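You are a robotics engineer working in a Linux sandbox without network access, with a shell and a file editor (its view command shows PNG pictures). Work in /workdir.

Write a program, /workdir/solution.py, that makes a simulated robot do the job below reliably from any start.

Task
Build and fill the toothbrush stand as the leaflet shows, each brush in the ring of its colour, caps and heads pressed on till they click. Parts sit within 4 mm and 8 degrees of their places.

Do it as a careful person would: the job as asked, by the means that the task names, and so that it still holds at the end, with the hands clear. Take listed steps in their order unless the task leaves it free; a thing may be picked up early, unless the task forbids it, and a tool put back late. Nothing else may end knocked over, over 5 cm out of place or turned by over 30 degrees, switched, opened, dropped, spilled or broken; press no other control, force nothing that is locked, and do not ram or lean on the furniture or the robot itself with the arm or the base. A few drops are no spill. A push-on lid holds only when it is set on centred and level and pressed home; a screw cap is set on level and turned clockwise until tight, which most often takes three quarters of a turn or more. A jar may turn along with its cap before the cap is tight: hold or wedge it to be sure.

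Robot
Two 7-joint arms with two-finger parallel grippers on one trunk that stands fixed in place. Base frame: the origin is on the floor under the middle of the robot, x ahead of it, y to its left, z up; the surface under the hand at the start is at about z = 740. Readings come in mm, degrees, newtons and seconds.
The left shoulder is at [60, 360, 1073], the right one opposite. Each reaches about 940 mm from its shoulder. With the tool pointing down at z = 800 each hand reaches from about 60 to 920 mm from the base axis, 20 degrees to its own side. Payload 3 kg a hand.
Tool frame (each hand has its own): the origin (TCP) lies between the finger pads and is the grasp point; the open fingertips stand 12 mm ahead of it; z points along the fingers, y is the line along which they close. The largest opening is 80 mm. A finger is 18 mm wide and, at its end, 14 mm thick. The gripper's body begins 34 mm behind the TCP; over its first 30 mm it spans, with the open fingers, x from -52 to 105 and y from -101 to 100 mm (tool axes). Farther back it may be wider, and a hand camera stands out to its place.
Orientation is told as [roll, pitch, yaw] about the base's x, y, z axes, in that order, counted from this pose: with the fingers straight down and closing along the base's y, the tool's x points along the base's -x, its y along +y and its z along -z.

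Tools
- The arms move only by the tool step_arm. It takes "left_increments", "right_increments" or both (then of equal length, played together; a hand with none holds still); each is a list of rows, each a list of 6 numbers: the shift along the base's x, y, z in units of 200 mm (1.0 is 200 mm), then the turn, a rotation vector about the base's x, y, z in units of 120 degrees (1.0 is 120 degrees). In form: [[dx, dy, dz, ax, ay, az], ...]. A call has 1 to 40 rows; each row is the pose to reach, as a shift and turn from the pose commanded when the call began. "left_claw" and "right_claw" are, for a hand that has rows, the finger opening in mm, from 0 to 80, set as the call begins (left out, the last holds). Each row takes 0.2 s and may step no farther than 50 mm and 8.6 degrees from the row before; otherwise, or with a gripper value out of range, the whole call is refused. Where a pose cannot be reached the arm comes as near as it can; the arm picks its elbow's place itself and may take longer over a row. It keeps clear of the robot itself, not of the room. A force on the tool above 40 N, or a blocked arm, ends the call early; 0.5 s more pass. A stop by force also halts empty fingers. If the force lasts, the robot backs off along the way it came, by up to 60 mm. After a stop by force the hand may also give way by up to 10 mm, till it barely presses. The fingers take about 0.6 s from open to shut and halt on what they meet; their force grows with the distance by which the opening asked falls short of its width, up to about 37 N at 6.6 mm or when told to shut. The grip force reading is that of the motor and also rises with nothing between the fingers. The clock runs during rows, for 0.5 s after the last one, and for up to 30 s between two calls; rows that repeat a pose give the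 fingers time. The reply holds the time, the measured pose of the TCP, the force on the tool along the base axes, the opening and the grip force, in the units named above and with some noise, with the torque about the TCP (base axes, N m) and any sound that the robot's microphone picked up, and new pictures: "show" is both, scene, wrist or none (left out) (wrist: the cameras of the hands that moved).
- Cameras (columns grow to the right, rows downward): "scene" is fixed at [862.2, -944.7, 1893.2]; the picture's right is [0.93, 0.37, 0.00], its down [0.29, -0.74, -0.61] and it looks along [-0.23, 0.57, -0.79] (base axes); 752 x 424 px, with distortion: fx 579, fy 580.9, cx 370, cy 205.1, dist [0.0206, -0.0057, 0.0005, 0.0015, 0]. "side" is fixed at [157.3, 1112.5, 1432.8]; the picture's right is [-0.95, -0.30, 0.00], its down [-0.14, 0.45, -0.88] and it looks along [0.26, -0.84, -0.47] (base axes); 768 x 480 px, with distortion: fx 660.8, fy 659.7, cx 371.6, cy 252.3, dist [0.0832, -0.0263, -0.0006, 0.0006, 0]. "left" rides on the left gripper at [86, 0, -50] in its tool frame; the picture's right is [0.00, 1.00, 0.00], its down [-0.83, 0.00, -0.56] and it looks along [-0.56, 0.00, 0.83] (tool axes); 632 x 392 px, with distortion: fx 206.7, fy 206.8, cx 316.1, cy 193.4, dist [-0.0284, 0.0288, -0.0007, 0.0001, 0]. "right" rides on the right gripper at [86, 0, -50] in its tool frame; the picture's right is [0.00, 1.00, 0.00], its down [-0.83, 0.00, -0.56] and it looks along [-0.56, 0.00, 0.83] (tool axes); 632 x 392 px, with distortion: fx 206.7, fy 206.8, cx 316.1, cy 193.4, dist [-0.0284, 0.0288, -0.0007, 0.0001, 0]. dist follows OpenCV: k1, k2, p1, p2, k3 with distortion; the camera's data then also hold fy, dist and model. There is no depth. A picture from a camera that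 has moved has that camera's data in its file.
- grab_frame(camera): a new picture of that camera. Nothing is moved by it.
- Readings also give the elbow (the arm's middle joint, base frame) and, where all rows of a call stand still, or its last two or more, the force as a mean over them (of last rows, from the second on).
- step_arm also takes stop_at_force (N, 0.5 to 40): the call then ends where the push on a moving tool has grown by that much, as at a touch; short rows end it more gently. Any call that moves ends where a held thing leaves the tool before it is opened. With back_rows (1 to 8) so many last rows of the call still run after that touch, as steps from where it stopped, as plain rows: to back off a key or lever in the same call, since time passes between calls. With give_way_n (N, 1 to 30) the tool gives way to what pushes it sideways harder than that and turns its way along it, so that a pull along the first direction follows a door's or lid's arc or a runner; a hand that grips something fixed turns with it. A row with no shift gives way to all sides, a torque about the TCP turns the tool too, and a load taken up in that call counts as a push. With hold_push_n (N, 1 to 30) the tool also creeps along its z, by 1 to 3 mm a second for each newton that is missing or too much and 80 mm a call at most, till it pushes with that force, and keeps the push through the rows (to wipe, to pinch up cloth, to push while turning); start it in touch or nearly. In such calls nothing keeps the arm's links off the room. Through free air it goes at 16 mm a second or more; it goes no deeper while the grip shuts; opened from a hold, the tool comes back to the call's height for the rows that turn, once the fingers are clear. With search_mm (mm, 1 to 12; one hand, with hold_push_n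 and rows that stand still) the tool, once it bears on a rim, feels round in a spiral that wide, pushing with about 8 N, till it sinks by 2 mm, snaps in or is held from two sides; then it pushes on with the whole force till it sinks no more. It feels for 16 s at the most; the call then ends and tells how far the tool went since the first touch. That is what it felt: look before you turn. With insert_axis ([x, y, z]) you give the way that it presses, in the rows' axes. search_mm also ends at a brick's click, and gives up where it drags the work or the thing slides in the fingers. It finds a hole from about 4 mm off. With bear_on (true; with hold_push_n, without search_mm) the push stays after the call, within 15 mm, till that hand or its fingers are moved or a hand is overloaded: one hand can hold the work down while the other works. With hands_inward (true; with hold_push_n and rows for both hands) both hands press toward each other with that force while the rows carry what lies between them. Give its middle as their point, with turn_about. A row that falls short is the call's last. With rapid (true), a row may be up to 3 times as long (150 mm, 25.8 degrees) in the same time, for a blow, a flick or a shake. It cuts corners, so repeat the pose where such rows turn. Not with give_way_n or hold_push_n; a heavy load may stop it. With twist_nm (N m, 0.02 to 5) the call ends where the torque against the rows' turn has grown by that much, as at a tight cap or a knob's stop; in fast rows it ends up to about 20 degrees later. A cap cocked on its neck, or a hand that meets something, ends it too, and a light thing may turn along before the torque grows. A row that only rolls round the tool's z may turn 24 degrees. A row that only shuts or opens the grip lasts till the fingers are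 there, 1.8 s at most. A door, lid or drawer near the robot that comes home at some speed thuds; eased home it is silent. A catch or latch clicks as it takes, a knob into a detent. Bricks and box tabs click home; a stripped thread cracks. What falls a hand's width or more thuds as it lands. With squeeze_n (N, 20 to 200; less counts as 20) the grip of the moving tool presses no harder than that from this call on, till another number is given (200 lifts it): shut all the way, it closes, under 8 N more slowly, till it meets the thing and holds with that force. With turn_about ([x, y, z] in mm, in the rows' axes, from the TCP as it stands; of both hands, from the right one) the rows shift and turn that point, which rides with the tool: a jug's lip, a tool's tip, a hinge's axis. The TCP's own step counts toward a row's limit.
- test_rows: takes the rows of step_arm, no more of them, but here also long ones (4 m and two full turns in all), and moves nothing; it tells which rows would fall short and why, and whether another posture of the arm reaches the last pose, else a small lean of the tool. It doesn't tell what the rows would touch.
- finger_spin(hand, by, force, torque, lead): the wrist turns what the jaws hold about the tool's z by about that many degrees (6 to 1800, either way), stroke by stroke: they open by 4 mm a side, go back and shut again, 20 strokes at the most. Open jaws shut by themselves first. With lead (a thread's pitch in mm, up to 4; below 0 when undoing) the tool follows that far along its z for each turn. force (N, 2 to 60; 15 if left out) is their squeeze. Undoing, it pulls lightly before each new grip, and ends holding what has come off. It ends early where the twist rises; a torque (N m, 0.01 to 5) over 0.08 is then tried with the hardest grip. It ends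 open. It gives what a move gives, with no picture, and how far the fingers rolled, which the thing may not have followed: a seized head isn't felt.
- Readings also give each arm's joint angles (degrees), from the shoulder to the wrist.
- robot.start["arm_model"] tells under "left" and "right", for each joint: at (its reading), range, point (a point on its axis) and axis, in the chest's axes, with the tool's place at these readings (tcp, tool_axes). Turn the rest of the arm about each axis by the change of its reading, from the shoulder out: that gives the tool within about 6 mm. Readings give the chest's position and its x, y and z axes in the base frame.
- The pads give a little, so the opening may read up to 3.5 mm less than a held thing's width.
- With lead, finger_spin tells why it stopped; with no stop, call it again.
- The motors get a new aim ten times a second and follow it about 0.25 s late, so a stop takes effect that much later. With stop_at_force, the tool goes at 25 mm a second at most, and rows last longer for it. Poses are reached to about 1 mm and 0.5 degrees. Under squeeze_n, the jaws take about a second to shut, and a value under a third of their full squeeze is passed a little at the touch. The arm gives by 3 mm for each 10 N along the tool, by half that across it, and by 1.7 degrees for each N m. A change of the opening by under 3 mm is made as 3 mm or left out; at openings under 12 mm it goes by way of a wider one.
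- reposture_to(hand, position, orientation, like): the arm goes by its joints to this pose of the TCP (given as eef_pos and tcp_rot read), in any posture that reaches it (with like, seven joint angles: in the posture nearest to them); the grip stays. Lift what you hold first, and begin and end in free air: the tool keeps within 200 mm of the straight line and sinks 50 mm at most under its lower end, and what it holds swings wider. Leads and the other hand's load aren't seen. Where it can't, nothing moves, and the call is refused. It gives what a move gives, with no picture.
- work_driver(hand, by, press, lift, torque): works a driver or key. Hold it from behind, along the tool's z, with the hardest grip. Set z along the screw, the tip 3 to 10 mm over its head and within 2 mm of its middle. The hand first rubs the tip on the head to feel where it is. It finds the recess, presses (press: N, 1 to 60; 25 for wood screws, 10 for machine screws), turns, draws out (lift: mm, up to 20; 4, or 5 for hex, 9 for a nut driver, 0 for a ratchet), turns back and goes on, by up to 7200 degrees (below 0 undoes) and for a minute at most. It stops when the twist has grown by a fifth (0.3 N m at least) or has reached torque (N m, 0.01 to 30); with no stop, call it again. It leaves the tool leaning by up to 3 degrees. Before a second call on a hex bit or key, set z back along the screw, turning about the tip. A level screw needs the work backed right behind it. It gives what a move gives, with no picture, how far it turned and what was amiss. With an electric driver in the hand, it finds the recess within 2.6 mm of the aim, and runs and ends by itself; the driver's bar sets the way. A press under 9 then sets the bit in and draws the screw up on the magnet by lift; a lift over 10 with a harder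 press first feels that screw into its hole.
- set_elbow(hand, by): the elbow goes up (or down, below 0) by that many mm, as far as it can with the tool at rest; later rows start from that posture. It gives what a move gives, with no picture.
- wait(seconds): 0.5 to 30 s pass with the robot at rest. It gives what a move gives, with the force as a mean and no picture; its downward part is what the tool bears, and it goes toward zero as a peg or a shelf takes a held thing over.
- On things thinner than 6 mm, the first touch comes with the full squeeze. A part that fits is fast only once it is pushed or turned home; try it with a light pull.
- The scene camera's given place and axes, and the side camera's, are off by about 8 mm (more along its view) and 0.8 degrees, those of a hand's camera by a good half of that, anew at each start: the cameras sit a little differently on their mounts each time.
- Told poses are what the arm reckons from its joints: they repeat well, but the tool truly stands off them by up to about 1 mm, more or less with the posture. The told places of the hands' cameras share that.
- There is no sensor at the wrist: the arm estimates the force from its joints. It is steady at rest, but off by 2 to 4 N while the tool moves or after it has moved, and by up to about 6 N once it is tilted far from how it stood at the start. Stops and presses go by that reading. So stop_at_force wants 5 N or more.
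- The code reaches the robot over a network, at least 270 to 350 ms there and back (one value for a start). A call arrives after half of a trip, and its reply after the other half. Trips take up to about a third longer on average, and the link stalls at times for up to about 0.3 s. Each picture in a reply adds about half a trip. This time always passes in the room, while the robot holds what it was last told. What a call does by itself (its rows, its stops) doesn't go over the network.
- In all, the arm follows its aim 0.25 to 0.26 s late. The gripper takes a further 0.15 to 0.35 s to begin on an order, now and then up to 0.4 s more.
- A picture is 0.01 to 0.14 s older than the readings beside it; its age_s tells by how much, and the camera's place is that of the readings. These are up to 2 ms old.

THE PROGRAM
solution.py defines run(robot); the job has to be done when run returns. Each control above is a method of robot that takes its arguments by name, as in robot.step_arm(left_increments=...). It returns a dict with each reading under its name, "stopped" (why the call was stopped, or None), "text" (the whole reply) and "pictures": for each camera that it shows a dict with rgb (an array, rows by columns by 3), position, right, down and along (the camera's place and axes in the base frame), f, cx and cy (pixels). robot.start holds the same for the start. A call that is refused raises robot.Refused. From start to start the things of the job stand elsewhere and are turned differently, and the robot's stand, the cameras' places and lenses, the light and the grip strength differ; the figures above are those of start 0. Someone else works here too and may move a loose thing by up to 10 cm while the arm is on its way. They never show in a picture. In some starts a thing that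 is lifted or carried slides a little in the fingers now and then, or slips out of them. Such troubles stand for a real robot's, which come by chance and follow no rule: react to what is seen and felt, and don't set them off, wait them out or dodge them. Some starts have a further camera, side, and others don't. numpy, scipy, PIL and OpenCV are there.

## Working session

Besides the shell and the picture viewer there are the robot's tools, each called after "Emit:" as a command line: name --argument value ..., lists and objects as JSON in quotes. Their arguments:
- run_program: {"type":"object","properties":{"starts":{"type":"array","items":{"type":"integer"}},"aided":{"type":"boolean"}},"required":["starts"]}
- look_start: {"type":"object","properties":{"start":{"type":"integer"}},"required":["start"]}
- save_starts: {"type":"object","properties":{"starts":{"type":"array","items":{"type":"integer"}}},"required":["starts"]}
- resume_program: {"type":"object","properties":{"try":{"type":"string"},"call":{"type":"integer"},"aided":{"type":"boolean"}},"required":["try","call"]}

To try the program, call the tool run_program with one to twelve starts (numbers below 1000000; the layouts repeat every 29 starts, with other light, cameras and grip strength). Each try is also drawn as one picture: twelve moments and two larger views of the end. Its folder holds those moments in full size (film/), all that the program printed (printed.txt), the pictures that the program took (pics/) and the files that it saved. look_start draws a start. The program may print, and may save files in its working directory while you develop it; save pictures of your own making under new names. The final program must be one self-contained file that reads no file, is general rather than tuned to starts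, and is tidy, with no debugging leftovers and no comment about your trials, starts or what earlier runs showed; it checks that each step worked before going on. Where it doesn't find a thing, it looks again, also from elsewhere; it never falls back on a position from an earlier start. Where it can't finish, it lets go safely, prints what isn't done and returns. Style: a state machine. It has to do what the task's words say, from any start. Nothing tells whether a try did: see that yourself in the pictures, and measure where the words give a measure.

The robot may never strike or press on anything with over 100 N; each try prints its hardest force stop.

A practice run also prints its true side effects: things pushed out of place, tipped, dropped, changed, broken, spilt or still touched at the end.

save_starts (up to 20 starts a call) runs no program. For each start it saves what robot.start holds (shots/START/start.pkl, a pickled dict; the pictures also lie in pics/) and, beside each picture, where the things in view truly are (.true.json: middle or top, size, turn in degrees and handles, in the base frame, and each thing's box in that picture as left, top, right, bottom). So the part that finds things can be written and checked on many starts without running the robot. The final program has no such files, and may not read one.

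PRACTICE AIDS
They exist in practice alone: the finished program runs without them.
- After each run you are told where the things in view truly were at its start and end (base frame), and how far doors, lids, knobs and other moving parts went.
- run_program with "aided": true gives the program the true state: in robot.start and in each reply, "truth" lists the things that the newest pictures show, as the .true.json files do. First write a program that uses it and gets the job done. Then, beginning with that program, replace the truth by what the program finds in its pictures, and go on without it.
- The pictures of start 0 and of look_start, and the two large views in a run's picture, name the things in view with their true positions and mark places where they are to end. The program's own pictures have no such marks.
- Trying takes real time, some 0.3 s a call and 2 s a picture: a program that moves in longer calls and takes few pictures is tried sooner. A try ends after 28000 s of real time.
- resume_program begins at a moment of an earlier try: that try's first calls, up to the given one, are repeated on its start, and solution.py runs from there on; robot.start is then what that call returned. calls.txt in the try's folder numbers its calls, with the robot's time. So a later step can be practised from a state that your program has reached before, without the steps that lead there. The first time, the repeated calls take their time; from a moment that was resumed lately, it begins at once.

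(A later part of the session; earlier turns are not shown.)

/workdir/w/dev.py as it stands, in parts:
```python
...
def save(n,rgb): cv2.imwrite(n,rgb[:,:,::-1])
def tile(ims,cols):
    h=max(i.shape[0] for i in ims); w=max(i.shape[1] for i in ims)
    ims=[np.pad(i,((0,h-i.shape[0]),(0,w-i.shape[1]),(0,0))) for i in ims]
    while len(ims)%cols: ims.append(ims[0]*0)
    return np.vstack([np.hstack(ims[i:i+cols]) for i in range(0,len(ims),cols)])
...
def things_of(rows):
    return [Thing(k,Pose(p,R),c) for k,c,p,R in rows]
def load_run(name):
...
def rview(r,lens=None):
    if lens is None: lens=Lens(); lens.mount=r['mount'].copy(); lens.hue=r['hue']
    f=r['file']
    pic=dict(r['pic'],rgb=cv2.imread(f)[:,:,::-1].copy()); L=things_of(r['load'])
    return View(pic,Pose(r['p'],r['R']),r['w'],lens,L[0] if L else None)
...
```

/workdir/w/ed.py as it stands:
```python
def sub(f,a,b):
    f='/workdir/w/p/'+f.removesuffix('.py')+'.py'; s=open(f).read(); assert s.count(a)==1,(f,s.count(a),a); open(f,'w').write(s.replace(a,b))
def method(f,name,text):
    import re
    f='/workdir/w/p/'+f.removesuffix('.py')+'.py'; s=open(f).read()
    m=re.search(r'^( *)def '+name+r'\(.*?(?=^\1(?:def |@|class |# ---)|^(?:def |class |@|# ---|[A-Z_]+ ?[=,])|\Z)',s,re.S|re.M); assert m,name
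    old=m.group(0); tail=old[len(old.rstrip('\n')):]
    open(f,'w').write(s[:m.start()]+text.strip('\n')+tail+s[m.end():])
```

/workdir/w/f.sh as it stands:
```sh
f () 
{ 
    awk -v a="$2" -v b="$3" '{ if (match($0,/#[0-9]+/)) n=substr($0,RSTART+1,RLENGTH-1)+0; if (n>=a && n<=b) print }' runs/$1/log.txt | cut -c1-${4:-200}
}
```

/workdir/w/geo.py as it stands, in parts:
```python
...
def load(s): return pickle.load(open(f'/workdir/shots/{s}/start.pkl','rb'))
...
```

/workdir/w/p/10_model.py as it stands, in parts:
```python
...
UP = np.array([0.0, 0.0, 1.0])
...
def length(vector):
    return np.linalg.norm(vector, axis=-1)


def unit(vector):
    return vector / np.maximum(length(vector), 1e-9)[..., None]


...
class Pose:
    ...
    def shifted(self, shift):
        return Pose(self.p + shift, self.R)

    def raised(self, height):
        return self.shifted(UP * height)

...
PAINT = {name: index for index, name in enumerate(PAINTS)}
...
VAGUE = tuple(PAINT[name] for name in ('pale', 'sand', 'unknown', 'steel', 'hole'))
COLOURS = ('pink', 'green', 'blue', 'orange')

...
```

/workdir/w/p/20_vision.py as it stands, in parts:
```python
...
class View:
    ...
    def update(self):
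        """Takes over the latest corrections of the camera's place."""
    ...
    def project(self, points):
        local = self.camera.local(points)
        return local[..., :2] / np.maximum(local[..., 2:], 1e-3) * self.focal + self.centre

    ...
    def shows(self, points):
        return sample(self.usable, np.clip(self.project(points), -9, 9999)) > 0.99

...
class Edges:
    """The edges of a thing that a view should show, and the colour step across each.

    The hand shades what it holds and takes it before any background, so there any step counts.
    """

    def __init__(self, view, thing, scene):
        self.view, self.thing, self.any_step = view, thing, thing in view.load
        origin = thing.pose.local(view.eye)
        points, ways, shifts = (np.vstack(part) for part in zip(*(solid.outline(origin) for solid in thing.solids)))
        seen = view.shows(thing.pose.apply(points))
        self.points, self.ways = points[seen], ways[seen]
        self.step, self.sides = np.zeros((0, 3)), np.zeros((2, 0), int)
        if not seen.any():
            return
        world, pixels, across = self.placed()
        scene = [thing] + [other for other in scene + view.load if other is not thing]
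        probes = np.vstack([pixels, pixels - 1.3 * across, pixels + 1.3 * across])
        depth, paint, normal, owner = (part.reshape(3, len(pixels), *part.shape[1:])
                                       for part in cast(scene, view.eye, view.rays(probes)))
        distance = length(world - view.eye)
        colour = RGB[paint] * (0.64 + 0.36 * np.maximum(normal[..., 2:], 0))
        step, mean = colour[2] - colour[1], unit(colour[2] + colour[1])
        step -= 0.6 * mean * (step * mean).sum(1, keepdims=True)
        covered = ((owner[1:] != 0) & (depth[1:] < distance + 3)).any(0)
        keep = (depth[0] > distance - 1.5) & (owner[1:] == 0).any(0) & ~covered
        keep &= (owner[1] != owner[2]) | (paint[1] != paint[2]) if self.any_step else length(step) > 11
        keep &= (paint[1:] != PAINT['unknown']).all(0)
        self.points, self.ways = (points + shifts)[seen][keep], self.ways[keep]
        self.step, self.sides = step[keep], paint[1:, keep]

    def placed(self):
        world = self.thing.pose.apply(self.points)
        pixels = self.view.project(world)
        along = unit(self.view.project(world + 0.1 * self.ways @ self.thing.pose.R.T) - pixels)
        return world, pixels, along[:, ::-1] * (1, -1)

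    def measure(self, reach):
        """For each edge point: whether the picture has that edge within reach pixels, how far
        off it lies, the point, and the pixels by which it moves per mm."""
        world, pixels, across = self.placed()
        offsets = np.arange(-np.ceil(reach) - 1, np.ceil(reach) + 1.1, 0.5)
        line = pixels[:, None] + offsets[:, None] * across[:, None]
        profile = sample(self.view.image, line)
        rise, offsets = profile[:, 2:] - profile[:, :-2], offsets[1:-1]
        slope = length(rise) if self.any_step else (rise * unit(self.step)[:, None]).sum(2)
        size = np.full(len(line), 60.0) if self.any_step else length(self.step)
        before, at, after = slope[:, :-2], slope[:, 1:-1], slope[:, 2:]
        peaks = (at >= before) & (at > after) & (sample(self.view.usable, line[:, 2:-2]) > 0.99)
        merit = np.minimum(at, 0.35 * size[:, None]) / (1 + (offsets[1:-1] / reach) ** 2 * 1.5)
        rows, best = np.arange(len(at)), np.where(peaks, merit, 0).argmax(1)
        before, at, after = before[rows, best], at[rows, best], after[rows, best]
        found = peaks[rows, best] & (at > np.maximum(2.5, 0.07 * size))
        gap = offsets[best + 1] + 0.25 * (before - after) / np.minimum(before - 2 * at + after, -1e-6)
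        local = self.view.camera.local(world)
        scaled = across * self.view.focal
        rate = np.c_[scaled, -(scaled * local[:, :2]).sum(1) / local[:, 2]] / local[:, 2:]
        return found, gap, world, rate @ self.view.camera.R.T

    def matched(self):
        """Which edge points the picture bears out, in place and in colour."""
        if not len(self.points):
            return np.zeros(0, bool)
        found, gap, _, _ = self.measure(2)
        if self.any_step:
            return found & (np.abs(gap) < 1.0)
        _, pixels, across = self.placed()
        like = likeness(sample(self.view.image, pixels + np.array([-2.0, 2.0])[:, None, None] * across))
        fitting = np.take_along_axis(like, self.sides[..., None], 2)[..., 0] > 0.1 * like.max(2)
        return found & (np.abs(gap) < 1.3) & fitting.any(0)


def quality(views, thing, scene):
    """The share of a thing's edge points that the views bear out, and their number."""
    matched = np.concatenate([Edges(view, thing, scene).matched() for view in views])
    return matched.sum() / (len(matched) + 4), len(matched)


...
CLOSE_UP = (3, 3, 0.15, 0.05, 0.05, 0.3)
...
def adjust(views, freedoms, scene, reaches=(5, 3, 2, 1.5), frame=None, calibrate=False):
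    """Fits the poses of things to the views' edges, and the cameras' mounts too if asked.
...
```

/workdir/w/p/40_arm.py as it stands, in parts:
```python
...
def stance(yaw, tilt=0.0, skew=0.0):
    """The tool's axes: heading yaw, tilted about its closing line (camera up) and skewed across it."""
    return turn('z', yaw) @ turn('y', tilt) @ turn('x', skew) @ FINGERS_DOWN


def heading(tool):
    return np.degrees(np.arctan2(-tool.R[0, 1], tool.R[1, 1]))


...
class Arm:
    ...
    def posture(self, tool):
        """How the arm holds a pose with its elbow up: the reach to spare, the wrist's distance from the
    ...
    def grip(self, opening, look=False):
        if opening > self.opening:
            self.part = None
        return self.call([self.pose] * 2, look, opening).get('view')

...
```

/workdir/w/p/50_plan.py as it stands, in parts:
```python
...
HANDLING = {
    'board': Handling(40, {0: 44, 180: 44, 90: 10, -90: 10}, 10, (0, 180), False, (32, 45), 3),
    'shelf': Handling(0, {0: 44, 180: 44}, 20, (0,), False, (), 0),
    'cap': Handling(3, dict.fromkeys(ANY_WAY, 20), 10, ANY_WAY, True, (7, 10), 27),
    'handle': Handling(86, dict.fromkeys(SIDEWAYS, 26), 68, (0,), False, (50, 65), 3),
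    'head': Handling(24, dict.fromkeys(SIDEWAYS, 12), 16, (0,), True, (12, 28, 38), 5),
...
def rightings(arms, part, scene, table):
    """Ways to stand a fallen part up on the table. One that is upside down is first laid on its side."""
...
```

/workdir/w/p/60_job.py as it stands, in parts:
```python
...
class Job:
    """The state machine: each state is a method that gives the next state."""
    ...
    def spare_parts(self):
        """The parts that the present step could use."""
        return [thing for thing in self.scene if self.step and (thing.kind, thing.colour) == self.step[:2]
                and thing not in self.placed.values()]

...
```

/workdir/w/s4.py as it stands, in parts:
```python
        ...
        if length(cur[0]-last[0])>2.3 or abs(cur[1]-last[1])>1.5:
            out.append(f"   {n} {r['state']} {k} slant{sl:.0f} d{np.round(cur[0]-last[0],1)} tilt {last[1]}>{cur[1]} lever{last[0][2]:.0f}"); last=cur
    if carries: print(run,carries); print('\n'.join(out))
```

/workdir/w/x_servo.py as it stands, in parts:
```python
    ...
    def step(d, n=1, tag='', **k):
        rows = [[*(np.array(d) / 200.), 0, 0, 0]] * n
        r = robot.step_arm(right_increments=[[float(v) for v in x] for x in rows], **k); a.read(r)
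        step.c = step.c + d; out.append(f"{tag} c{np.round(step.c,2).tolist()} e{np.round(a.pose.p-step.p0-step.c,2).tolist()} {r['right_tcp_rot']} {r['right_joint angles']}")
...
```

View /workdir/w/a.png

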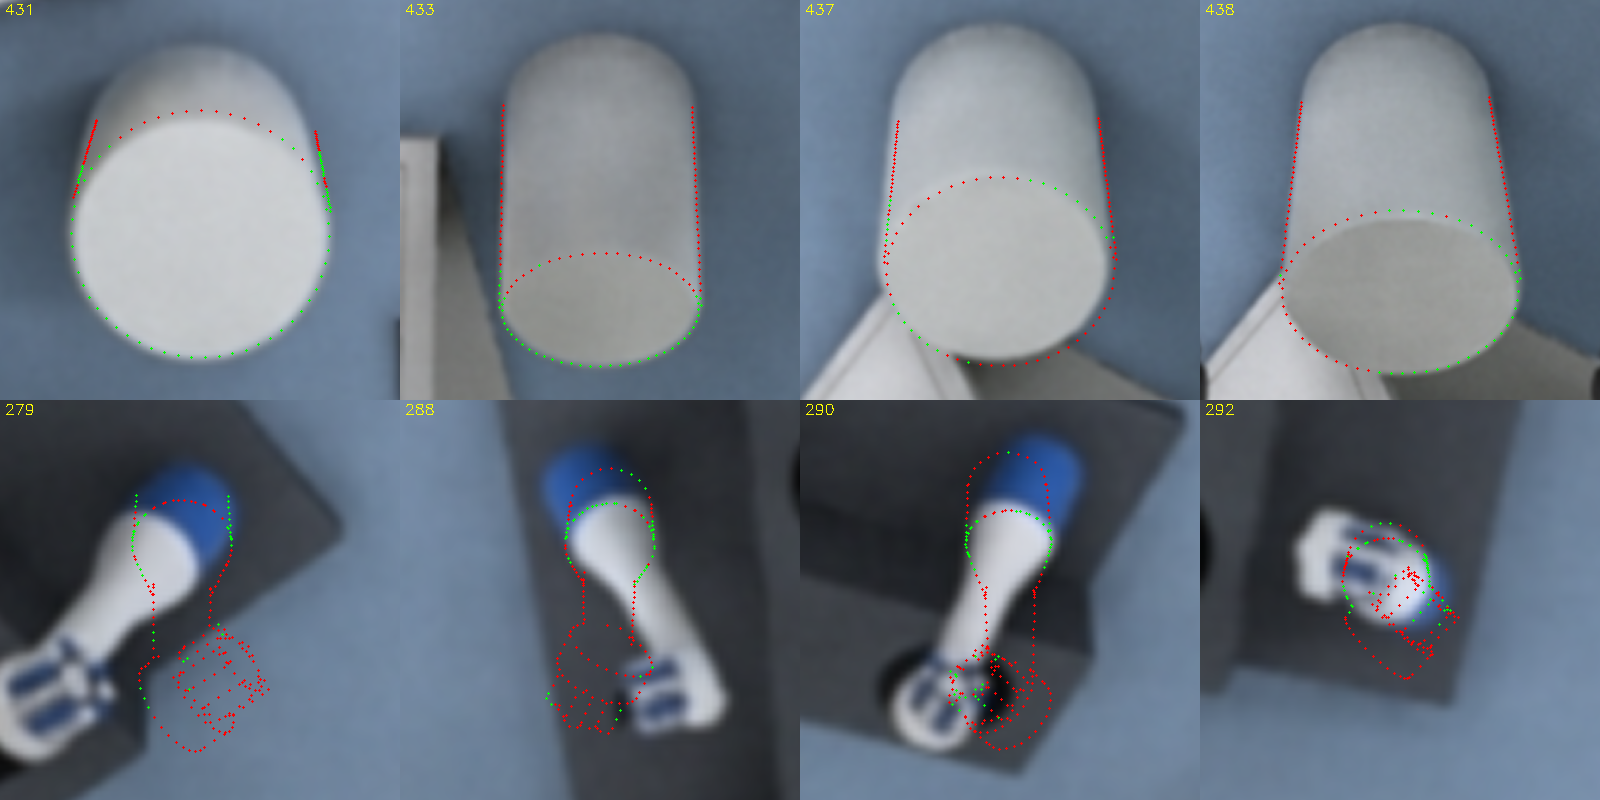

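```bash
cd /workdir/w; cat > t15.py <<'E'
from dev import *
import collections
out=collections.defaultdict(list)
for run in sys.argv[1:]:
    R=load_run(run); ns=sorted(R)
    for n in ns:
        r=R[n]
        if r['state']!='grasp' or r['load'] or n-1 in R: continue
        S=things_of(r['scene']); t=min([t for t in S if t.kind in HANDLING],key=lambda t:length(t.centre-r['p']))
        for j,m in enumerate([k for k in ns if k<=n][-3:]):
            v=rview(R[m]); e=Edges(v,t,S)
            if len(e.points)<10: continue
            found,gap,w,rate=e.measure(3); ok=e.matched()
            _,px,ac=e.placed(); sign=np.sign(((px-v.project(t.centre))*ac).sum(1))
            mm=gap*sign/length(rate)
            out[t.kind,j].append((ok.mean(),found.mean(),(found&(abs(gap)<1.3)).mean(),(found&(abs(gap)<np.maximum(1.3,1.0*length(rate)))).mean(),np.median(mm[found]),np.median(length(rate))))
for k in sorted(out):
    A=np.array(out[k]); print(k,len(A),'matched',np.percentile(A[:,0],[0,10,50]),'found',np.percentile(A[:,1],[0,50]),'gap ok',np.percentile(A[:,2],[0,50]),'loose',np.percentile(A[:,3],[0,50]),'bias mm',np.percentile(A[:,4],[10,50,90]),'px/mm %.1f'%np.median(A[:,5]))
E
python3 t15.py 018_start1{23,35,40,44} 019_start14{5,6,7,8,9}; python3 - <<'E'
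from dev import *
R=load_run('019_start145'); ims=[]
P=np.array([585.3,-346.4,775])
for n,r in R.items():
    if 100<n<280:
        v=rview(r); u=v.project(P)
        if v.shows(P[None])[0] and length(P-v.eye)<260:
            f=length(P-v.eye)/60; M=np.array([[f,0,100-f*u[0]],[0,f,100-f*u[1]]]); im=cv2.warpAffine(np.clip(v.image*1.35,0,255),M,(200,200),flags=cv2.INTER_CUBIC).clip(0,255).astype(np.uint8)
            a,b=(np.round(M@np.r_[v.project(P+UP*z),1]).astype(int) for z in (-29,35)); cv2.line(im,tuple(map(int,a)),tuple(map(int,b)),(255,0,0),1)
            cv2.putText(im,f"{n} {r['state']}",(4,14),0,.5,(255,255,0)); ims.append(im)
save('a.png',tile(ims[:40],8))
E
```

```text
('board', 0) 20 matched [0.84 0.89 0.93] found [0.91 0.98] gap ok [0.84 0.93] loose [0.84 0.93] bias mm [-0.04  0.01  0.07] px/mm 1.2
('board', 1) 20 matched [0.74 0.84 0.89] found [0.87 0.98] gap ok [0.74 0.89] loose [0.75 0.94] bias mm [-0.03  0.05  0.12] px/mm 1.7
('board', 2) 20 matched [0.47 0.6  0.73] found [0.71 0.9 ] gap ok [0.47 0.72] loose [0.71 0.88] bias mm [-0.19  0.03  0.13] px/mm 2.6
('cap', 0) 21 matched [0.84 0.84 0.88] found [0.86 0.93] gap ok [0.84 0.88] loose [0.84 0.88] bias mm [-0.05  0.03  0.05] px/mm 1.3
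('cap', 1) 21 matched [0.74 0.74 0.81] found [0.77 0.81] gap ok [0.74 0.81] loose [0.77 0.81] bias mm [0.   0.09 0.19] px/mm 1.9
('cap', 2) 21 matched [0.63 0.67 0.74] found [0.77 0.81] gap ok [0.6  0.74] loose [0.77 0.79] bias mm [0.02 0.11 0.19] px/mm 2.3
('cup', 0) 14 matched [0.45 0.5  0.6 ] found [0.53 0.7 ] gap ok [0.45 0.6 ] loose [0.46 0.64] bias mm [-0.38 -0.2   0.02] px/mm 1.3
('cup', 1) 14 matched [0.34 0.37 0.53] found [0.41 0.71] gap ok [0.33 0.52] loose [0.38 0.66] bias mm [-0.14  0.    0.14] px/mm 1.8
('cup', 2) 14 matched [0.18 0.26 0.44] found [0.35 0.64] gap ok [0.18 0.44] loose [0.3 0.6] bias mm [-0.01  0.14  0.28] px/mm 2.4
('dispenser', 0) 10 matched [0.61 0.64 0.65] found [0.75 0.85] gap ok [0.61 0.65] loose [0.61 0.66] bias mm [-0.3  -0.2   0.02] px/mm 1.3
('dispenser', 1) 10 matched [0.57 0.57 0.62] found [0.69 0.86] gap ok [0.57 0.62] loose [0.58 0.65] bias mm [-0.16 -0.01  0.06] px/mm 1.7
('dispenser', 2) 10 matched [0.44 0.47 0.58] found [0.68 0.82] gap ok [0.44 0.58] loose [0.55 0.68] bias mm [-0.02  0.06  0.2 ] px/mm 2.2
('handle', 0) 41 matched [0.67 0.74 0.84] found [0.78 0.9 ] gap ok [0.69 0.84] loose [0.69 0.84] bias mm [-0.01  0.08  0.17] px/mm 1.2
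('handle', 1) 41 matched [0.73 0.77 0.82] found [0.8  0.88] gap ok [0.73 0.82] loose [0.74 0.84] bias mm [-0.04  0.04  0.1 ] px/mm 1.6
('handle', 2) 41 matched [0.21 0.58 0.67] found [0.63 0.78] gap ok [0.21 0.67] loose [0.62 0.76] bias mm [-0.01  0.05  0.12] px/mm 2.3
('head', 0) 36 matched [0.72 0.82 0.87] found [0.83 0.97] gap ok [0.72 0.86] loose [0.75 0.87] bias mm [-0.1   0.03  0.1 ] px/mm 1.3
('head', 1) 36 matched [0.73 0.77 0.84] found [0.84 0.96] gap ok [0.74 0.84] loose [0.8 0.9] bias mm [-0.06 -0.02  0.03] px/mm 1.8
('head', 2) 36 matched [0.35 0.61 0.7 ] found [0.67 0.88] gap ok [0.38 0.71] loose [0.64 0.87] bias mm [-0.12 -0.06  0.02] px/mm 2.5
('shelf', 0) 13 matched [0.91 0.91 0.96] found [0.98 1.  ] gap ok [0.9  0.96] loose [0.91 0.96] bias mm [-0.03  0.01  0.09] px/mm 1.3
('shelf', 1) 13 matched [0.91 0.93 0.95] found [0.98 1.  ] gap ok [0.91 0.95] loose [0.96 0.98] bias mm [0.01 0.03 0.07] px/mm 1.8
('shelf', 2) 13 matched [0.57 0.78 0.88] found [0.92 0.99] gap ok [0.58 0.91] loose [0.9  0.97] bias mm [-0.03  0.03  0.19] px/mm 2.3
('timer', 0) 11 matched [0.55 0.61 0.76] found [0.72 0.82] gap ok [0.62 0.77] loose [0.62 0.78] bias mm [-0.09  0.04  0.13] px/mm 1.2
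('timer', 1) 11 matched [0.67 0.69 0.75] found [0.77 0.86] gap ok [0.69 0.75] loose [0.69 0.79] bias mm [-0.08 -0.01  0.05] px/mm 1.5
('timer', 2) 11 matched [0.59 0.63 0.68] found [0.77 0.84] gap ok [0.59 0.68] loose [0.72 0.81] bias mm [-0.06  0.03  0.06] px/mm 1.8
```

View /workdir/w/a.png

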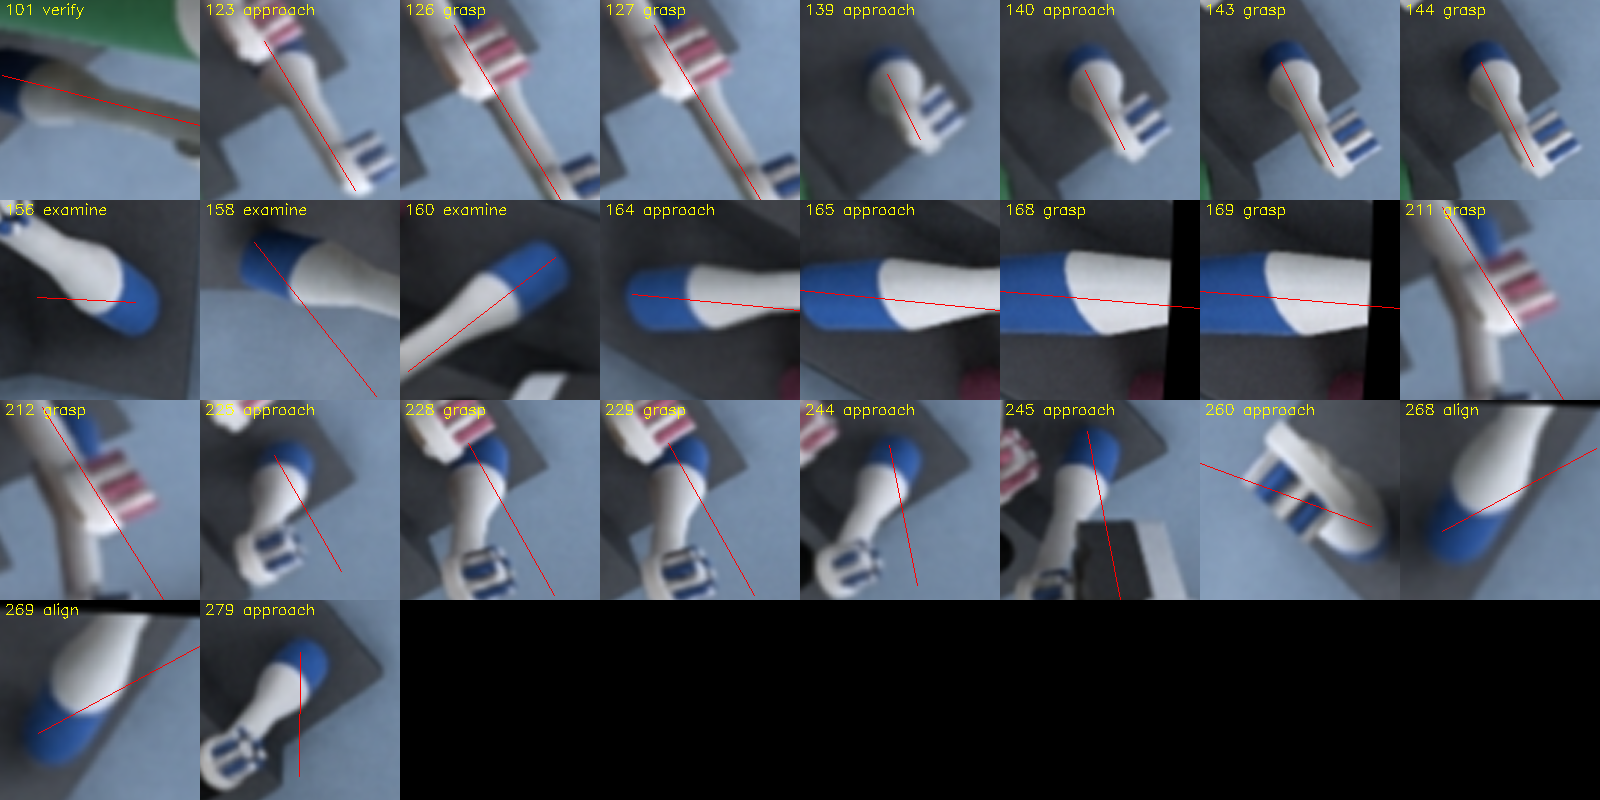

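```bash
cd /workdir/w; python3 - <<'E'
from ed import *
sub('20_vision','''        self.step, self.sides = np.zeros((0, 3)), np.zeros((2, 0), int)
''','''        self.step, self.sides, self.loose = np.zeros((0, 3)), np.zeros((2, 0), int), np.zeros(0, bool)
''')
sub('20_vision','''        self.step, self.sides = step[keep], paint[1:, keep]
''','''        self.step, self.sides = step[keep], paint[1:, keep]
        self.loose = self.any_step | (LOOSE & np.isin(self.sides, PALE).all(0) & (self.sides[0] != self.sides[1]))
''')
sub('20_vision','''        slope = length(rise) if self.any_step else (rise * unit(self.step)[:, None]).sum(2)
        size = np.full(len(line), 60.0) if self.any_step else length(self.step)
''','''        slope = np.where(self.loose[:, None], length(rise), (rise * unit(self.step)[:, None]).sum(2))
        size = np.where(self.loose, 60.0, length(self.step))
''')
sub('20_vision','''        found, gap, _, _ = self.measure(2)
''','''        found, gap, _, rate = self.measure(2)
''')
sub('20_vision',"(np.abs(gap) < 1.3) & fitting.any(0)","(np.abs(gap) < np.maximum(1.3, 0.8 * length(rate))) & fitting.any(0)")
sub('10_model',"COLOURS = (","PALE = tuple(PAINT[name] for name in ('table', 'white', 'pale'))\nLOOSE = True\nCOLOURS = (")
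E
cat > t16.py <<'E'
import dev
from dev import *
import collections
out=collections.defaultdict(list)
for run in sys.argv[1:]:
    R=load_run(run); ns=sorted(R)
    for n in ns:
        r=R[n]
        if r['state']!='grasp' or r['load'] or n-1 in R or not r['truth']: continue
        S=things_of(r['scene']); t=min([t for t in S if t.kind in HANDLING],key=lambda t:length(t.centre-r['p']))
        if t.kind not in('cup','cap','dispenser') or t.pose.lean>5: continue
        T=min(r['truth'],key=lambda x:length(np.array(x['centre'][:2])-t.pose.p[:2])); P=t.pose
        V=[rview(R[m]) for m in [k for k in ns if k<=n][-3:]]
        for L in (False,True):
            dev.LOOSE=L; t.pose=P.shifted((1,1,0)); adjust(V,{t:CLOSE_UP},S)
            e=(t.pose.p-np.r_[T['centre'][:2],740])@stance(heading(V[-1].tool))
            q=[quality([v],t,S)[0] for v in V]; Q=t.pose
            f=[]
            for d in ((9,0,0),(0,9,0),(40,0,0),(0,-40,0)):
                t.pose=Q.shifted(d); adjust(V[1:2],{t:CLOSE_UP},S); f.append(quality(V[1:2],t,S)[0] if length(t.pose.p-Q.p)>2 else 0)
            out[t.kind,L].append([*e[:2],*q,max(f)])
for k in sorted(out):
    A=np.array(out[k]); print(k,len(A),'err mean',A[:,:2].mean(0),'sd',A[:,:2].std(0),'q min',A[:,2:5].min(0),'med',np.median(A[:,2:5],0),'false',np.percentile(A[:,5],[50,100]))
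E
python3 t16.py 018_start1{23,35,40,44} 019_start14{5,6,7,8,9}
```

```text
('cap', False) 21 err mean [-0.01  0.26] sd [0.48 0.55] q min [0.74 0.7  0.6 ] med [0.81 0.74 0.7 ] false [0.15 0.57]
('cap', True) 21 err mean [0.02 0.26] sd [0.48 0.54] q min [0.89 0.83 0.77] med [0.91 0.89 0.89] false [0.23 0.62]
('cup', False) 14 err mean [-0.46  0.51] sd [0.75 0.29] q min [0.44 0.34 0.31] med [0.6  0.6  0.52] false [0.14 0.33]
('cup', True) 14 err mean [0.18 0.47] sd [0.74 0.33] q min [0.78 0.79 0.72] med [0.88 0.86 0.87] false [0.29 0.52]
('dispenser', False) 9 err mean [0.04 0.43] sd [0.48 0.46] q min [0.6  0.57 0.51] med [0.64 0.61 0.61] false [0.24 0.35]
('dispenser', True) 9 err mean [0.2 0.4] sd [0.47 0.37] q min [0.88 0.85 0.82] med [0.94 0.93 0.88] false [0.29 0.43]
```

```bash
cd /workdir/w; python3 - <<'E'
from ed import *
sub('20_vision',"(LOOSE & np.isin(self.sides, PALE).all(0) & (self.sides[0] != self.sides[1]))","(np.isin(self.sides, PALE).all(0) & (self.sides[0] != self.sides[1]))")
sub('10_model',"LOOSE = True\n","")
sub('20_vision','''    The hand shades what it holds and takes it before any background, so there any step counts.
''','''    The hand shades what it holds and takes it before any background, so there any step counts;
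    likewise between pale things and the table, where shade can turn the step round.
''')
E
cd ..; grep "^== \(find\|exam\|scan\|appr\|give\)\|locate\|orient\|DROP" runs/019_start150/log.txt | sed -n 5,60p | cut -c1-150;  grep "^== \(find\|exam\|scan\|appr\|give\)\|locate\|orient\|DROP" runs/019_start146/log.txt | tail -72 | head -22 | cut -c1-150; grep "orient" runs/019_start146/log.txt | tail -1; cd w; python3 - <<'E'
from dev import *
ims=[]
for run,ns,P in (('019_start150',range(100,110),(567,22,758)),('019_start146',range(345,360),(611,-123,773))):
    R=load_run(run); P=np.array(P,float)
    for n in [n for n in ns if n in R][:4]:
        v=rview(R[n]); u=v.project(P); f=length(P-v.eye)/70; M=np.array([[f,0,200-f*u[0]],[0,f,200-f*u[1]]]); im=cv2.warpAffine(np.clip(v.image*1.35,0,255),M,(400,400),flags=cv2.INTER_CUBIC).clip(0,255).astype(np.uint8)
        cv2.putText(im,f"{n} {R[n]['state']}",(4,14),0,.5,(255,255,0)); ims.append(im)
save('a.png',tile(ims,4))
E
```

```text
   DROP cap [571.6  43.5 861.9]
== find #99 ('cap', 'white', -122) cap [565.8  35.7 740. ] y-3.8 l0.0
  locate cap 0.29 [366.6 227.7 740.3] y0.1 l2.0
== examine #105 ('cap', 'white', -122) cap [366.6 227.7 740.3] y0.1 l2.0
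  locate cap 0.24 [357.2 231.5 737. ] y-0.3 l0.2
== find #113 ('cap', 'white', -122) cap [366.6 227.7 740.3] y0.1 l2.0
  locate cap 0.41 [367.8 229.5 748.7] y179.9 l89.5
== examine #120 ('cap', 'white', -122) cap [367.8 229.5 748.7] y179.9 l89.5
  locate cap 0.19 [532.4  -7.  826.4] y45.1 l1.0
== scan #130 ('cap', 'white', -122) 
  locate cap 0.57 [359.6 681.4 758.1] y0.2 l0.9
== find #143 ('cap', 'white', -122) cap [359.6 681.4 758.1] y0.2 l0.9
  locate cap 0.72 [586.  442.3 747.5] y-0.1 l3.4
== examine #149 ('cap', 'white', -122) cap [586.  442.3 747.5] y-0.1 l3.4
  locate cap 0.26 [589.4 443.3 746.6] y-0.1 l2.9
== find #157 ('cap', 'white', -122) cap [586.  442.3 747.5] y-0.1 l3.4
  locate cap 0.96 [593.  437.4 740.8] y-0.1 l3.0
== examine #164 ('cap', 'white', -122) cap [593.  437.4 740.8] y-0.1 l3.0
  locate cap 0.79 [593.4 437.2 739.8] y-0.1 l2.2
  orient cap [593.2 436.9 740. ] y-0.1 l0.0 centre [593.2 436.9 743.5] axis [0.0, -0.0, 1.0] b0.92
== approach #174 ('cap', 'white', -122) cap left cost 4.6 spin -50 end [533.6  -6.9 816. ] tilt 0>0
== approach #190 ('cap', 'white', 122) cap left cost 4.6 spin -50 end [706.1 167.7 816. ] tilt 0>0
== find #191 ('cap', 'white', 122) cap [593.2 436.9 740. ] y-0.1 l0.0
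  locate cap 0.38 [367.4 665.4 741.4] y-0.1 l0.7
== examine #197 ('cap', 'white', 122) cap [367.4 665.4 741.4] y-0.1 l0.7
  locate cap 0.21 [365.6 714.8 745.4] y170.9 l92.8
== find #205 ('cap', 'white', 122) cap [367.4 665.4 741.4] y-0.1 l0.7
  locate cap 0.52 [455.7 468.1 754.4] y-1.1 l2.1
== examine #214 ('cap', 'white', 122) cap [455.7 468.1 754.4] y-1.1 l2.1
  locate cap 0.10 [456.5 469.  754.4] y-1.1 l2.2
== scan #222 ('cap', 'white', 122) 
  locate cap 0.80 [462.  460.7 754.8] y-1.1 l1.8
== find #238 ('cap', 'white', 122) cap [462.  460.7 754.8] y-1.1 l1.8
  locate cap 0.78 [464.7 459.5 754.7] y-1.1 l1.5
== examine #246 ('cap', 'white', 122) cap [464.7 459.5 754.7] y-1.1 l1.5
  locate cap 0.59 [464.2 460.9 753.1] y-1.1 l1.6
  orient cap [464.1 460.7 752.4] y-1.1 l1.8 centre [464.  460.7 755.9] axis [-0.03, 0.01, 1.0] b0.62
== give_up #255 ('cap', 'white', 122) 
== examine #303 ('timer', 'white', 28) timer [490.  -15.  740.6] y170.7 l3.0
  locate timer 0.55 [490.2 -15.8 739.6] y-1.7 l0.4
  orient timer [490.3 -15.7 740. ] y-1.7 l0.0 centre [490.3 -15.7 768.9] axis [0.0, -0.0, 1.0] b0.55
== approach #316 ('timer', 'white', 28) timer left cost 2.9 spin -180 end [ 580.8 -138.4  748. ] tilt 14>14
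== approach #334 ('dispenser', 'white', -28) dispenser right cost 2.1 spin 170 end [ 636.8 -139.3  748. ] tilt 0>0
   DROP dispenser [ 608.8 -197.2  959.9]
== find #344 ('dispenser', 'white', -28) dispenser [ 612.8 -188.1  740. ] y-9.8 l0.0
  locate dispenser 0.32 [615.7   4.6 768.7] y-92.7 l90.5
== examine #350 ('dispenser', 'white', -28) dispenser [615.7   4.6 768.7] y-92.7 l90.5
  locate dispenser 0.24 [620.9   1.3 763.1] y-95.7 l83.5
== find #359 ('dispenser', 'white', -28) dispenser [615.7   4.6 768.7] y-92.7 l90.5
  locate dispenser 0.31 [613.9   1.6 758.8] y-92.4 l82.7
== examine #365 ('dispenser', 'white', -28) dispenser [613.9   1.6 758.8] y-92.4 l82.7
  locate dispenser 0.26 [611.1   1.7 759.6] y-91.4 l81.8
== scan #373 ('dispenser', 'white', -28) 
  locate dispenser 0.30 [621.3   0.6 753.9] y-96.4 l79.0
== find #390 ('dispenser', 'white', -28) dispenser [621.3   0.6 753.9] y-96.4 l79.0
  locate dispenser 0.32 [614.2   5.  770.2] y-91.2 l91.7
== examine #396 ('dispenser', 'white', -28) dispenser [614.2   5.  770.2] y-91.2 l91.7
  locate dispenser 0.25 [614.    3.3 772.3] y-92.1 l89.0
== find #404 ('dispenser', 'white', -28) dispenser [614.2   5.  770.2] y-91.2 l91.7
  locate dispenser 0.35 [610.4   5.  771. ] y-89.7 l91.6
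  orient dispenser [610.1 -50.6 773.6] y-86.6 l89.4 centre [ 610.8 -114.   774.2] axis [0.01, -1.0, 0.01] b0.48
```

View /workdir/w/a.png

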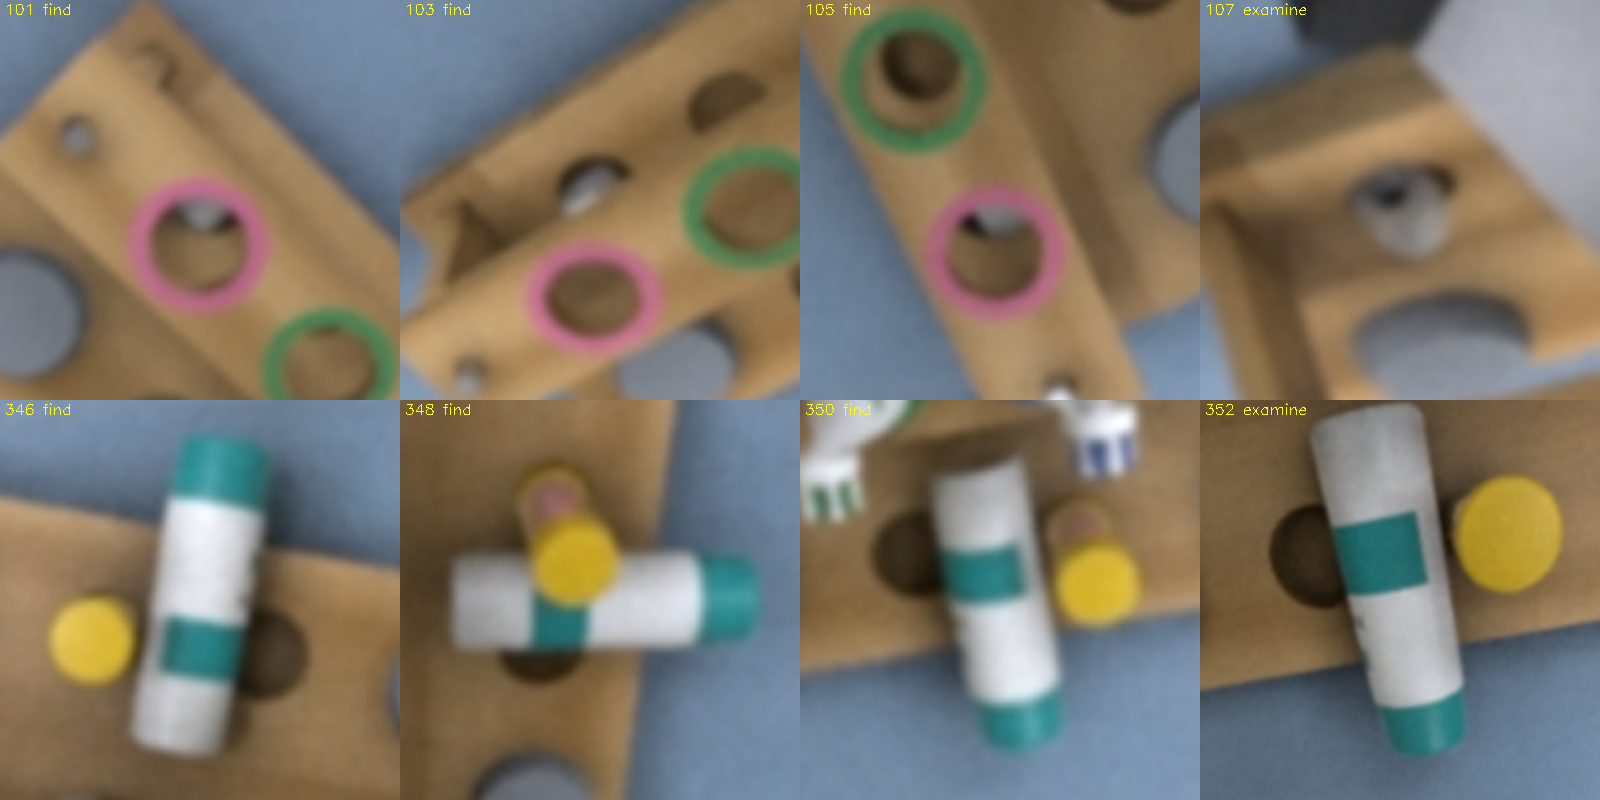

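```bash
cd /workdir; for s in 145 146 147 148 149; do echo "-- $s"; grep "locate\|orient\|DROP" runs/019_start$s/log.txt | awk '/DROP/{print; n=0; next} /orient/{print; next} {if(n++<2)print}' | cut -c1-130 | grep -v "cup\|blue head"; done; . w/f.sh; f 019_start147 195 281 140 | grep "locate\|^=="
```

```text
-- 145
   DROP green handle [ 576.6 -224.5  837.6]
  locate green handle 0.90 [ 540.4 -226.2  753. ] y-131.6 l89.9
  locate green handle 0.85 [ 540.  -225.9  753.3] y-150.3 l90.1
  orient green handle [ 540.  -225.9  752.9] y-153.9 l90.1 centre [ 487.  -283.4  753.6] axis [-0.66, -0.75, -0.0] b0.85
  orient green handle [390.3 101.6 740. ] y146.5 l0.0 centre [391.4 103.3 818.1] axis [0.0, 0.0, 1.0] b0.84
   DROP timer [ 336.3 -208.8  911.7]
  locate timer 0.93 [ 331.4 -220.5  754.5] y-112.2 l92.0
  locate timer 0.88 [ 331.5 -220.3  752.8] y-112.4 l90.2
  orient timer [ 331.5 -220.3  751.7] y-112.3 l89.9 centre [ 320.5 -247.1  751.8] axis [-0.38, -0.92, 0.0] b0.86
-- 146
   DROP timer [ 551.8 -369.7  959.6]
  locate timer 0.89 [ 575.1 -369.7  750.9] y-10.5 l89.4
  locate timer 0.86 [ 574.9 -369.9  752.5] y-9.3 l89.6
  orient timer [ 574.9 -369.9  751.8] y-9.3 l89.6 centre [ 603.3 -375.3  751.9] axis [0.98, -0.19, 0.01] b0.83
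  orient timer [490.3 -15.7 740. ] y-1.7 l0.0 centre [490.3 -15.7 768.9] axis [0.0, -0.0, 1.0] b0.55
   DROP dispenser [ 608.8 -197.2  959.9]
  locate dispenser 0.32 [615.7   4.6 768.7] y-92.7 l90.5
  locate dispenser 0.24 [620.9   1.3 763.1] y-95.7 l83.5
  orient dispenser [610.1 -50.6 773.6] y-86.6 l89.4 centre [ 610.8 -114.   774.2] axis [0.01, -1.0, 0.01] b0.48
-- 147
   DROP board [534.3 142.1 786.2]
  locate board 0.81 [533.  132.7 740.6] y-95.2 l0.8
  locate board 0.84 [532.7 132.2 740.4] y-95.4 l0.3
  orient board [532.7 132.2 740. ] y-95.5 l0.0 centre [532.7 132.2 788.5] axis [0.0, -0.0, 1.0] b0.81
   DROP blue handle [ 490.9 -200.9  905.1]
  locate blue handle 0.10 [ 523.3 -181.7  763.5] y7.2 l1.9
  locate blue handle 0.16 [ 514.6 -222.9  757.9] y-1.7 l4.1
  orient blue handle [ 487.5 -190.7  815.8] y-101.9 l0.1 centre [ 485.4 -190.3  894. ] axis [-0.0, -0.0, 1.0] b0.77
-- 148
   DROP cap [437.7 366.5 774.7]
  locate cap 0.95 [436.2 355.4 739.9] y-0.0 l0.5
  locate cap 0.95 [436.6 355.2 740.2] y-3.1 l2.0
  orient cap [436.6 355.2 740. ] y-3.0 l0.0 centre [436.6 355.2 743.5] axis [0.0, -0.0, 1.0] b0.93
   DROP pink handle [608.1 -96.9 907. ]
  locate pink handle 0.87 [ 673.4 -110.5  755.1] y65.9 l91.2
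  locate pink handle 0.72 [ 673.6 -110.6  753.9] y65.7 l90.4
  orient pink handle [ 673.6 -110.6  753.4] y-85.0 l90.4 centre [701.7 -37.7 753.8] axis [0.38, 0.92, -0.01] b0.71
  orient pink handle [ 446.9 -195.6  740. ] y156.3 l0.0 centre [ 447.7 -193.8  818.1] axis [0.0, 0.0, 1.0] b0.75
   DROP dispenser [508.8  -6.5 960.8]
  locate dispenser 0.26 [ 572.7 -219.9  766.5] y97.8 l97.4
  locate dispenser 0.22 [ 586.8 -217.3  752.6] y108.1 l87.9
  orient dispenser [527.7 -53.8 755.8] y-69.2 l90.5 centre [ 551.5 -112.6  755.2] axis [0.38, -0.93, -0.01] b0.70
  orient dispenser [ 535.1 -103.1  740. ] y-6.3 l0.0 centre [ 535.1 -103.1  803.4] axis [0.0, -0.0, 1.0] b0.48
-- 149
   DROP board [590.3   2.6 792.3]
  locate board 0.94 [595.1  -3.8 740.2] y-144.3 l1.1
  locate board 0.88 [594.6  -4.5 740. ] y34.3 l0.1
  orient board [594.6  -4.5 740. ] y34.2 l0.0 centre [594.6  -4.5 788.5] axis [0.0, 0.0, 1.0] b0.88
   DROP shelf [616.3 121.  793. ]
  locate shelf 0.98 [611.1 113.7 756.3] y-106.8 l7.0
  locate shelf 0.96 [611.2 113.5 756.2] y-106.8 l6.9
  orient shelf [611.2 113.5 756.2] y-106.8 l6.9 centre [611.3 112.4 765.8] axis [0.01, -0.12, 0.99] b0.96
   DROP dispenser [ 368.3 -150.5  829.8]
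  locate dispenser 0.00 [ 369.8 -147.3  740.4] y-14.9 l1.3
  locate dispenser 0.00 [ 368.5 -150.6  739. ] y-15.0 l0.7
== slipped #195 ('handle', 'blue', 26.0) 
== next_step #197 ('handle', 'blue', 26.0) 
== find #197 ('handle', 'blue', 26.0) blue handle [ 486.7 -192.1  740. ] y-101.1 l0.0
  locate blue handle 0.10 [ 523.3 -181.7  763.5] y7.2 l1.9
== scan #203 ('handle', 'blue', 26.0) 
  locate blue handle 0.16 [ 514.6 -222.9  757.9] y-1.7 l4.1
== find #220 ('handle', 'blue', 26.0) blue handle [ 514.6 -222.9  757.9] y-1.7 l4.1
  locate blue handle 0.09 [ 479.3 -171.4  818.3] y-102.8 l1.5
== scan #226 ('handle', 'blue', 26.0) 
  locate blue handle 0.15 [ 480.6 -172.4  816.2] y-102.5 l1.1
== find #242 ('handle', 'blue', 26.0) blue handle [ 480.6 -172.4  816.2] y-102.5 l1.1
  locate blue handle 0.11 [ 479.5 -172.5  747.7] y-103.0 l1.2
== scan #248 ('handle', 'blue', 26.0) 
  locate blue handle 0.30 [ 483.8 -179.6  812.8] y-102.5 l2.2
== find #265 ('handle', 'blue', 26.0) blue handle [ 483.8 -179.6  812.8] y-102.5 l2.2
  locate blue handle 0.66 [ 487.2 -190.2  815.7] y-102.4 l0.2
== examine #272 ('handle', 'blue', 26.0) blue handle [ 487.2 -190.2  815.7] y-102.4 l0.2
  locate blue handle 0.76 [ 487.5 -190.7  815.8] y-102.3 l0.1
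== next_step #281 ('handle', 'blue', 26.0) 
== plan #281 ('handle', 'blue', 26.0) 
```

```bash
cd /workdir/w; cat > st.py <<'E'
from dev import *
import dev, geo
class FakeRobot:
    Refused=Exception
def load_state(run,name):
    import glob
    path=sorted(glob.glob(f'/workdir/runs/{run}/states/{name}*'))[0]
    class U(pickle.Unpickler):
        def persistent_load(s,i): return FakeRobot if i=='robot' else None if i=='view' else getattr(dev,i[6:])
    j=Job.__new__(Job); j.__dict__.update(U(open(path,'rb')).load()); return j
E
python3 - <<'E'
from st import *
j=load_state('019_start145','0391_plan'); p=j.spare_parts()[0]
W=rightings(j.arms,p,j.obstacles,j.table); seen=set()
for w in W:
    t=p.pose*w.grip.pose; k=(w.arm.name,round(heading(t)),round(180-t.lean))
    if k not in seen: seen.add(k); print(k,round(w.cost,1),np.round(w.arm.posture(t),0),np.round(w.arm.posture(t.raised(100)),0))
# span against joint 4 in the logs
import glob
rows=[]
for run in glob.glob('/workdir/runs/01[89]*'):
    for r in pickle.load(open(run+'/views.pkl','rb')):
        a=j.arms[r['hand']=='right']; P=a.posture(Pose(r['p'],r['R'])); rows.append((P.spare,P.inner,r['q'][3],r['q'][1],r['q'][2]))
A=np.array(rows); A=A[np.argsort(-A[:,2])]; print(A[:8]); print(A[np.argsort(-A[:,0])][:5]); print(A[np.argsort(A[:,1])][:5])
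E
```

```text
('right', 68, 27) 7.6 [464. 239. 121.  26. 171.  68.] [550. 169.  79.  19. 121.  68.]
('right', -112, 42) 7.7 [ 477.  220.  116.   43.    1. -112.] [ 547.  172.   93.   36.  -33. -112.]
('right', -112, 45) 8.3 [ 477.  217.  114.   47.    2. -112.] [ 547.  172.   94.   40.  -29. -112.]
('right', 68, 30) 8.5 [468. 234. 121.  30. 173.  68.] [549. 171.  84.  22. 128.  68.]
('right', -112, 39) 8.7 [ 476.  223.  118.   40.   -1. -112.] [ 547.  172.   92.   32.  -37. -112.]
('left', -112, 36) 9.1 [   9.  702.   21.   91.  -32. -112.] [  17.  702.   21.   96.  -34. -112.]
('right', -112, 48) 9.2 [ 477.  216.  112.   50.    4. -112.] [ 546.  173.   94.   44.  -25. -112.]
('right', 68, 24) 9.7 [460. 243. 121.  23. 167.  68.] [554. 165.  72.  17. 113.  68.]
('right', 68, 33) 9.7 [471. 230. 120.  33. 175.  68.] [547. 172.  88.  25. 134.  68.]
('left', -112, 33) 9.9 [  19.  693.   20.   85.  -32. -112.] [  26.  693.   19.   91.  -33. -112.]
('right', -112, 36) 9.9 [ 474.  226.  119.   37.   -3. -112.] [ 547.  172.   90.   29.  -41. -112.]
('left', -112, 30) 10.9 [  28.  684.   18.   80.  -31. -112.] [  36.  684.   18.   86.  -33. -112.]
('right', -112, 33) 11.1 [ 471.  230.  120.   33.   -5. -112.] [ 547.  172.   88.   25.  -46. -112.]
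[[472.57 246.71 168.   -11.8   11.3 ]
 [471.31 248.09 167.9  -10.4   23.4 ]
 [469.84 249.48 167.8  -12.2  -28.8 ]
 [473.61 245.74 167.4   -9.6   29.6 ]
 [469.64 249.08 166.4  -15.    29.4 ]
 [460.51 238.45 165.7  -31.2   -9.  ]
 [452.03 263.42 164.7  -17.5  -19.6 ]
 [454.68 234.17 164.5  -35.5  -11.8 ]]
[[473.61 245.74 167.4   -9.6   29.6 ]
 [472.57 246.71 168.   -11.8   11.3 ]
 [471.31 248.09 167.9  -10.4   23.4 ]
 [469.84 249.48 167.8  -12.2  -28.8 ]
 [469.64 249.08 166.4  -15.    29.4 ]]
[[432.66 234.15 160.8  -39.8  -10.5 ]
 [454.68 234.17 164.5  -35.5  -11.8 ]
 [431.53 234.59 160.8  -39.3    4.5 ]
 [431.46 235.15 160.7  -39.1   -4.1 ]
 [431.52 235.22 160.6  -39.    -3.1 ]]
```

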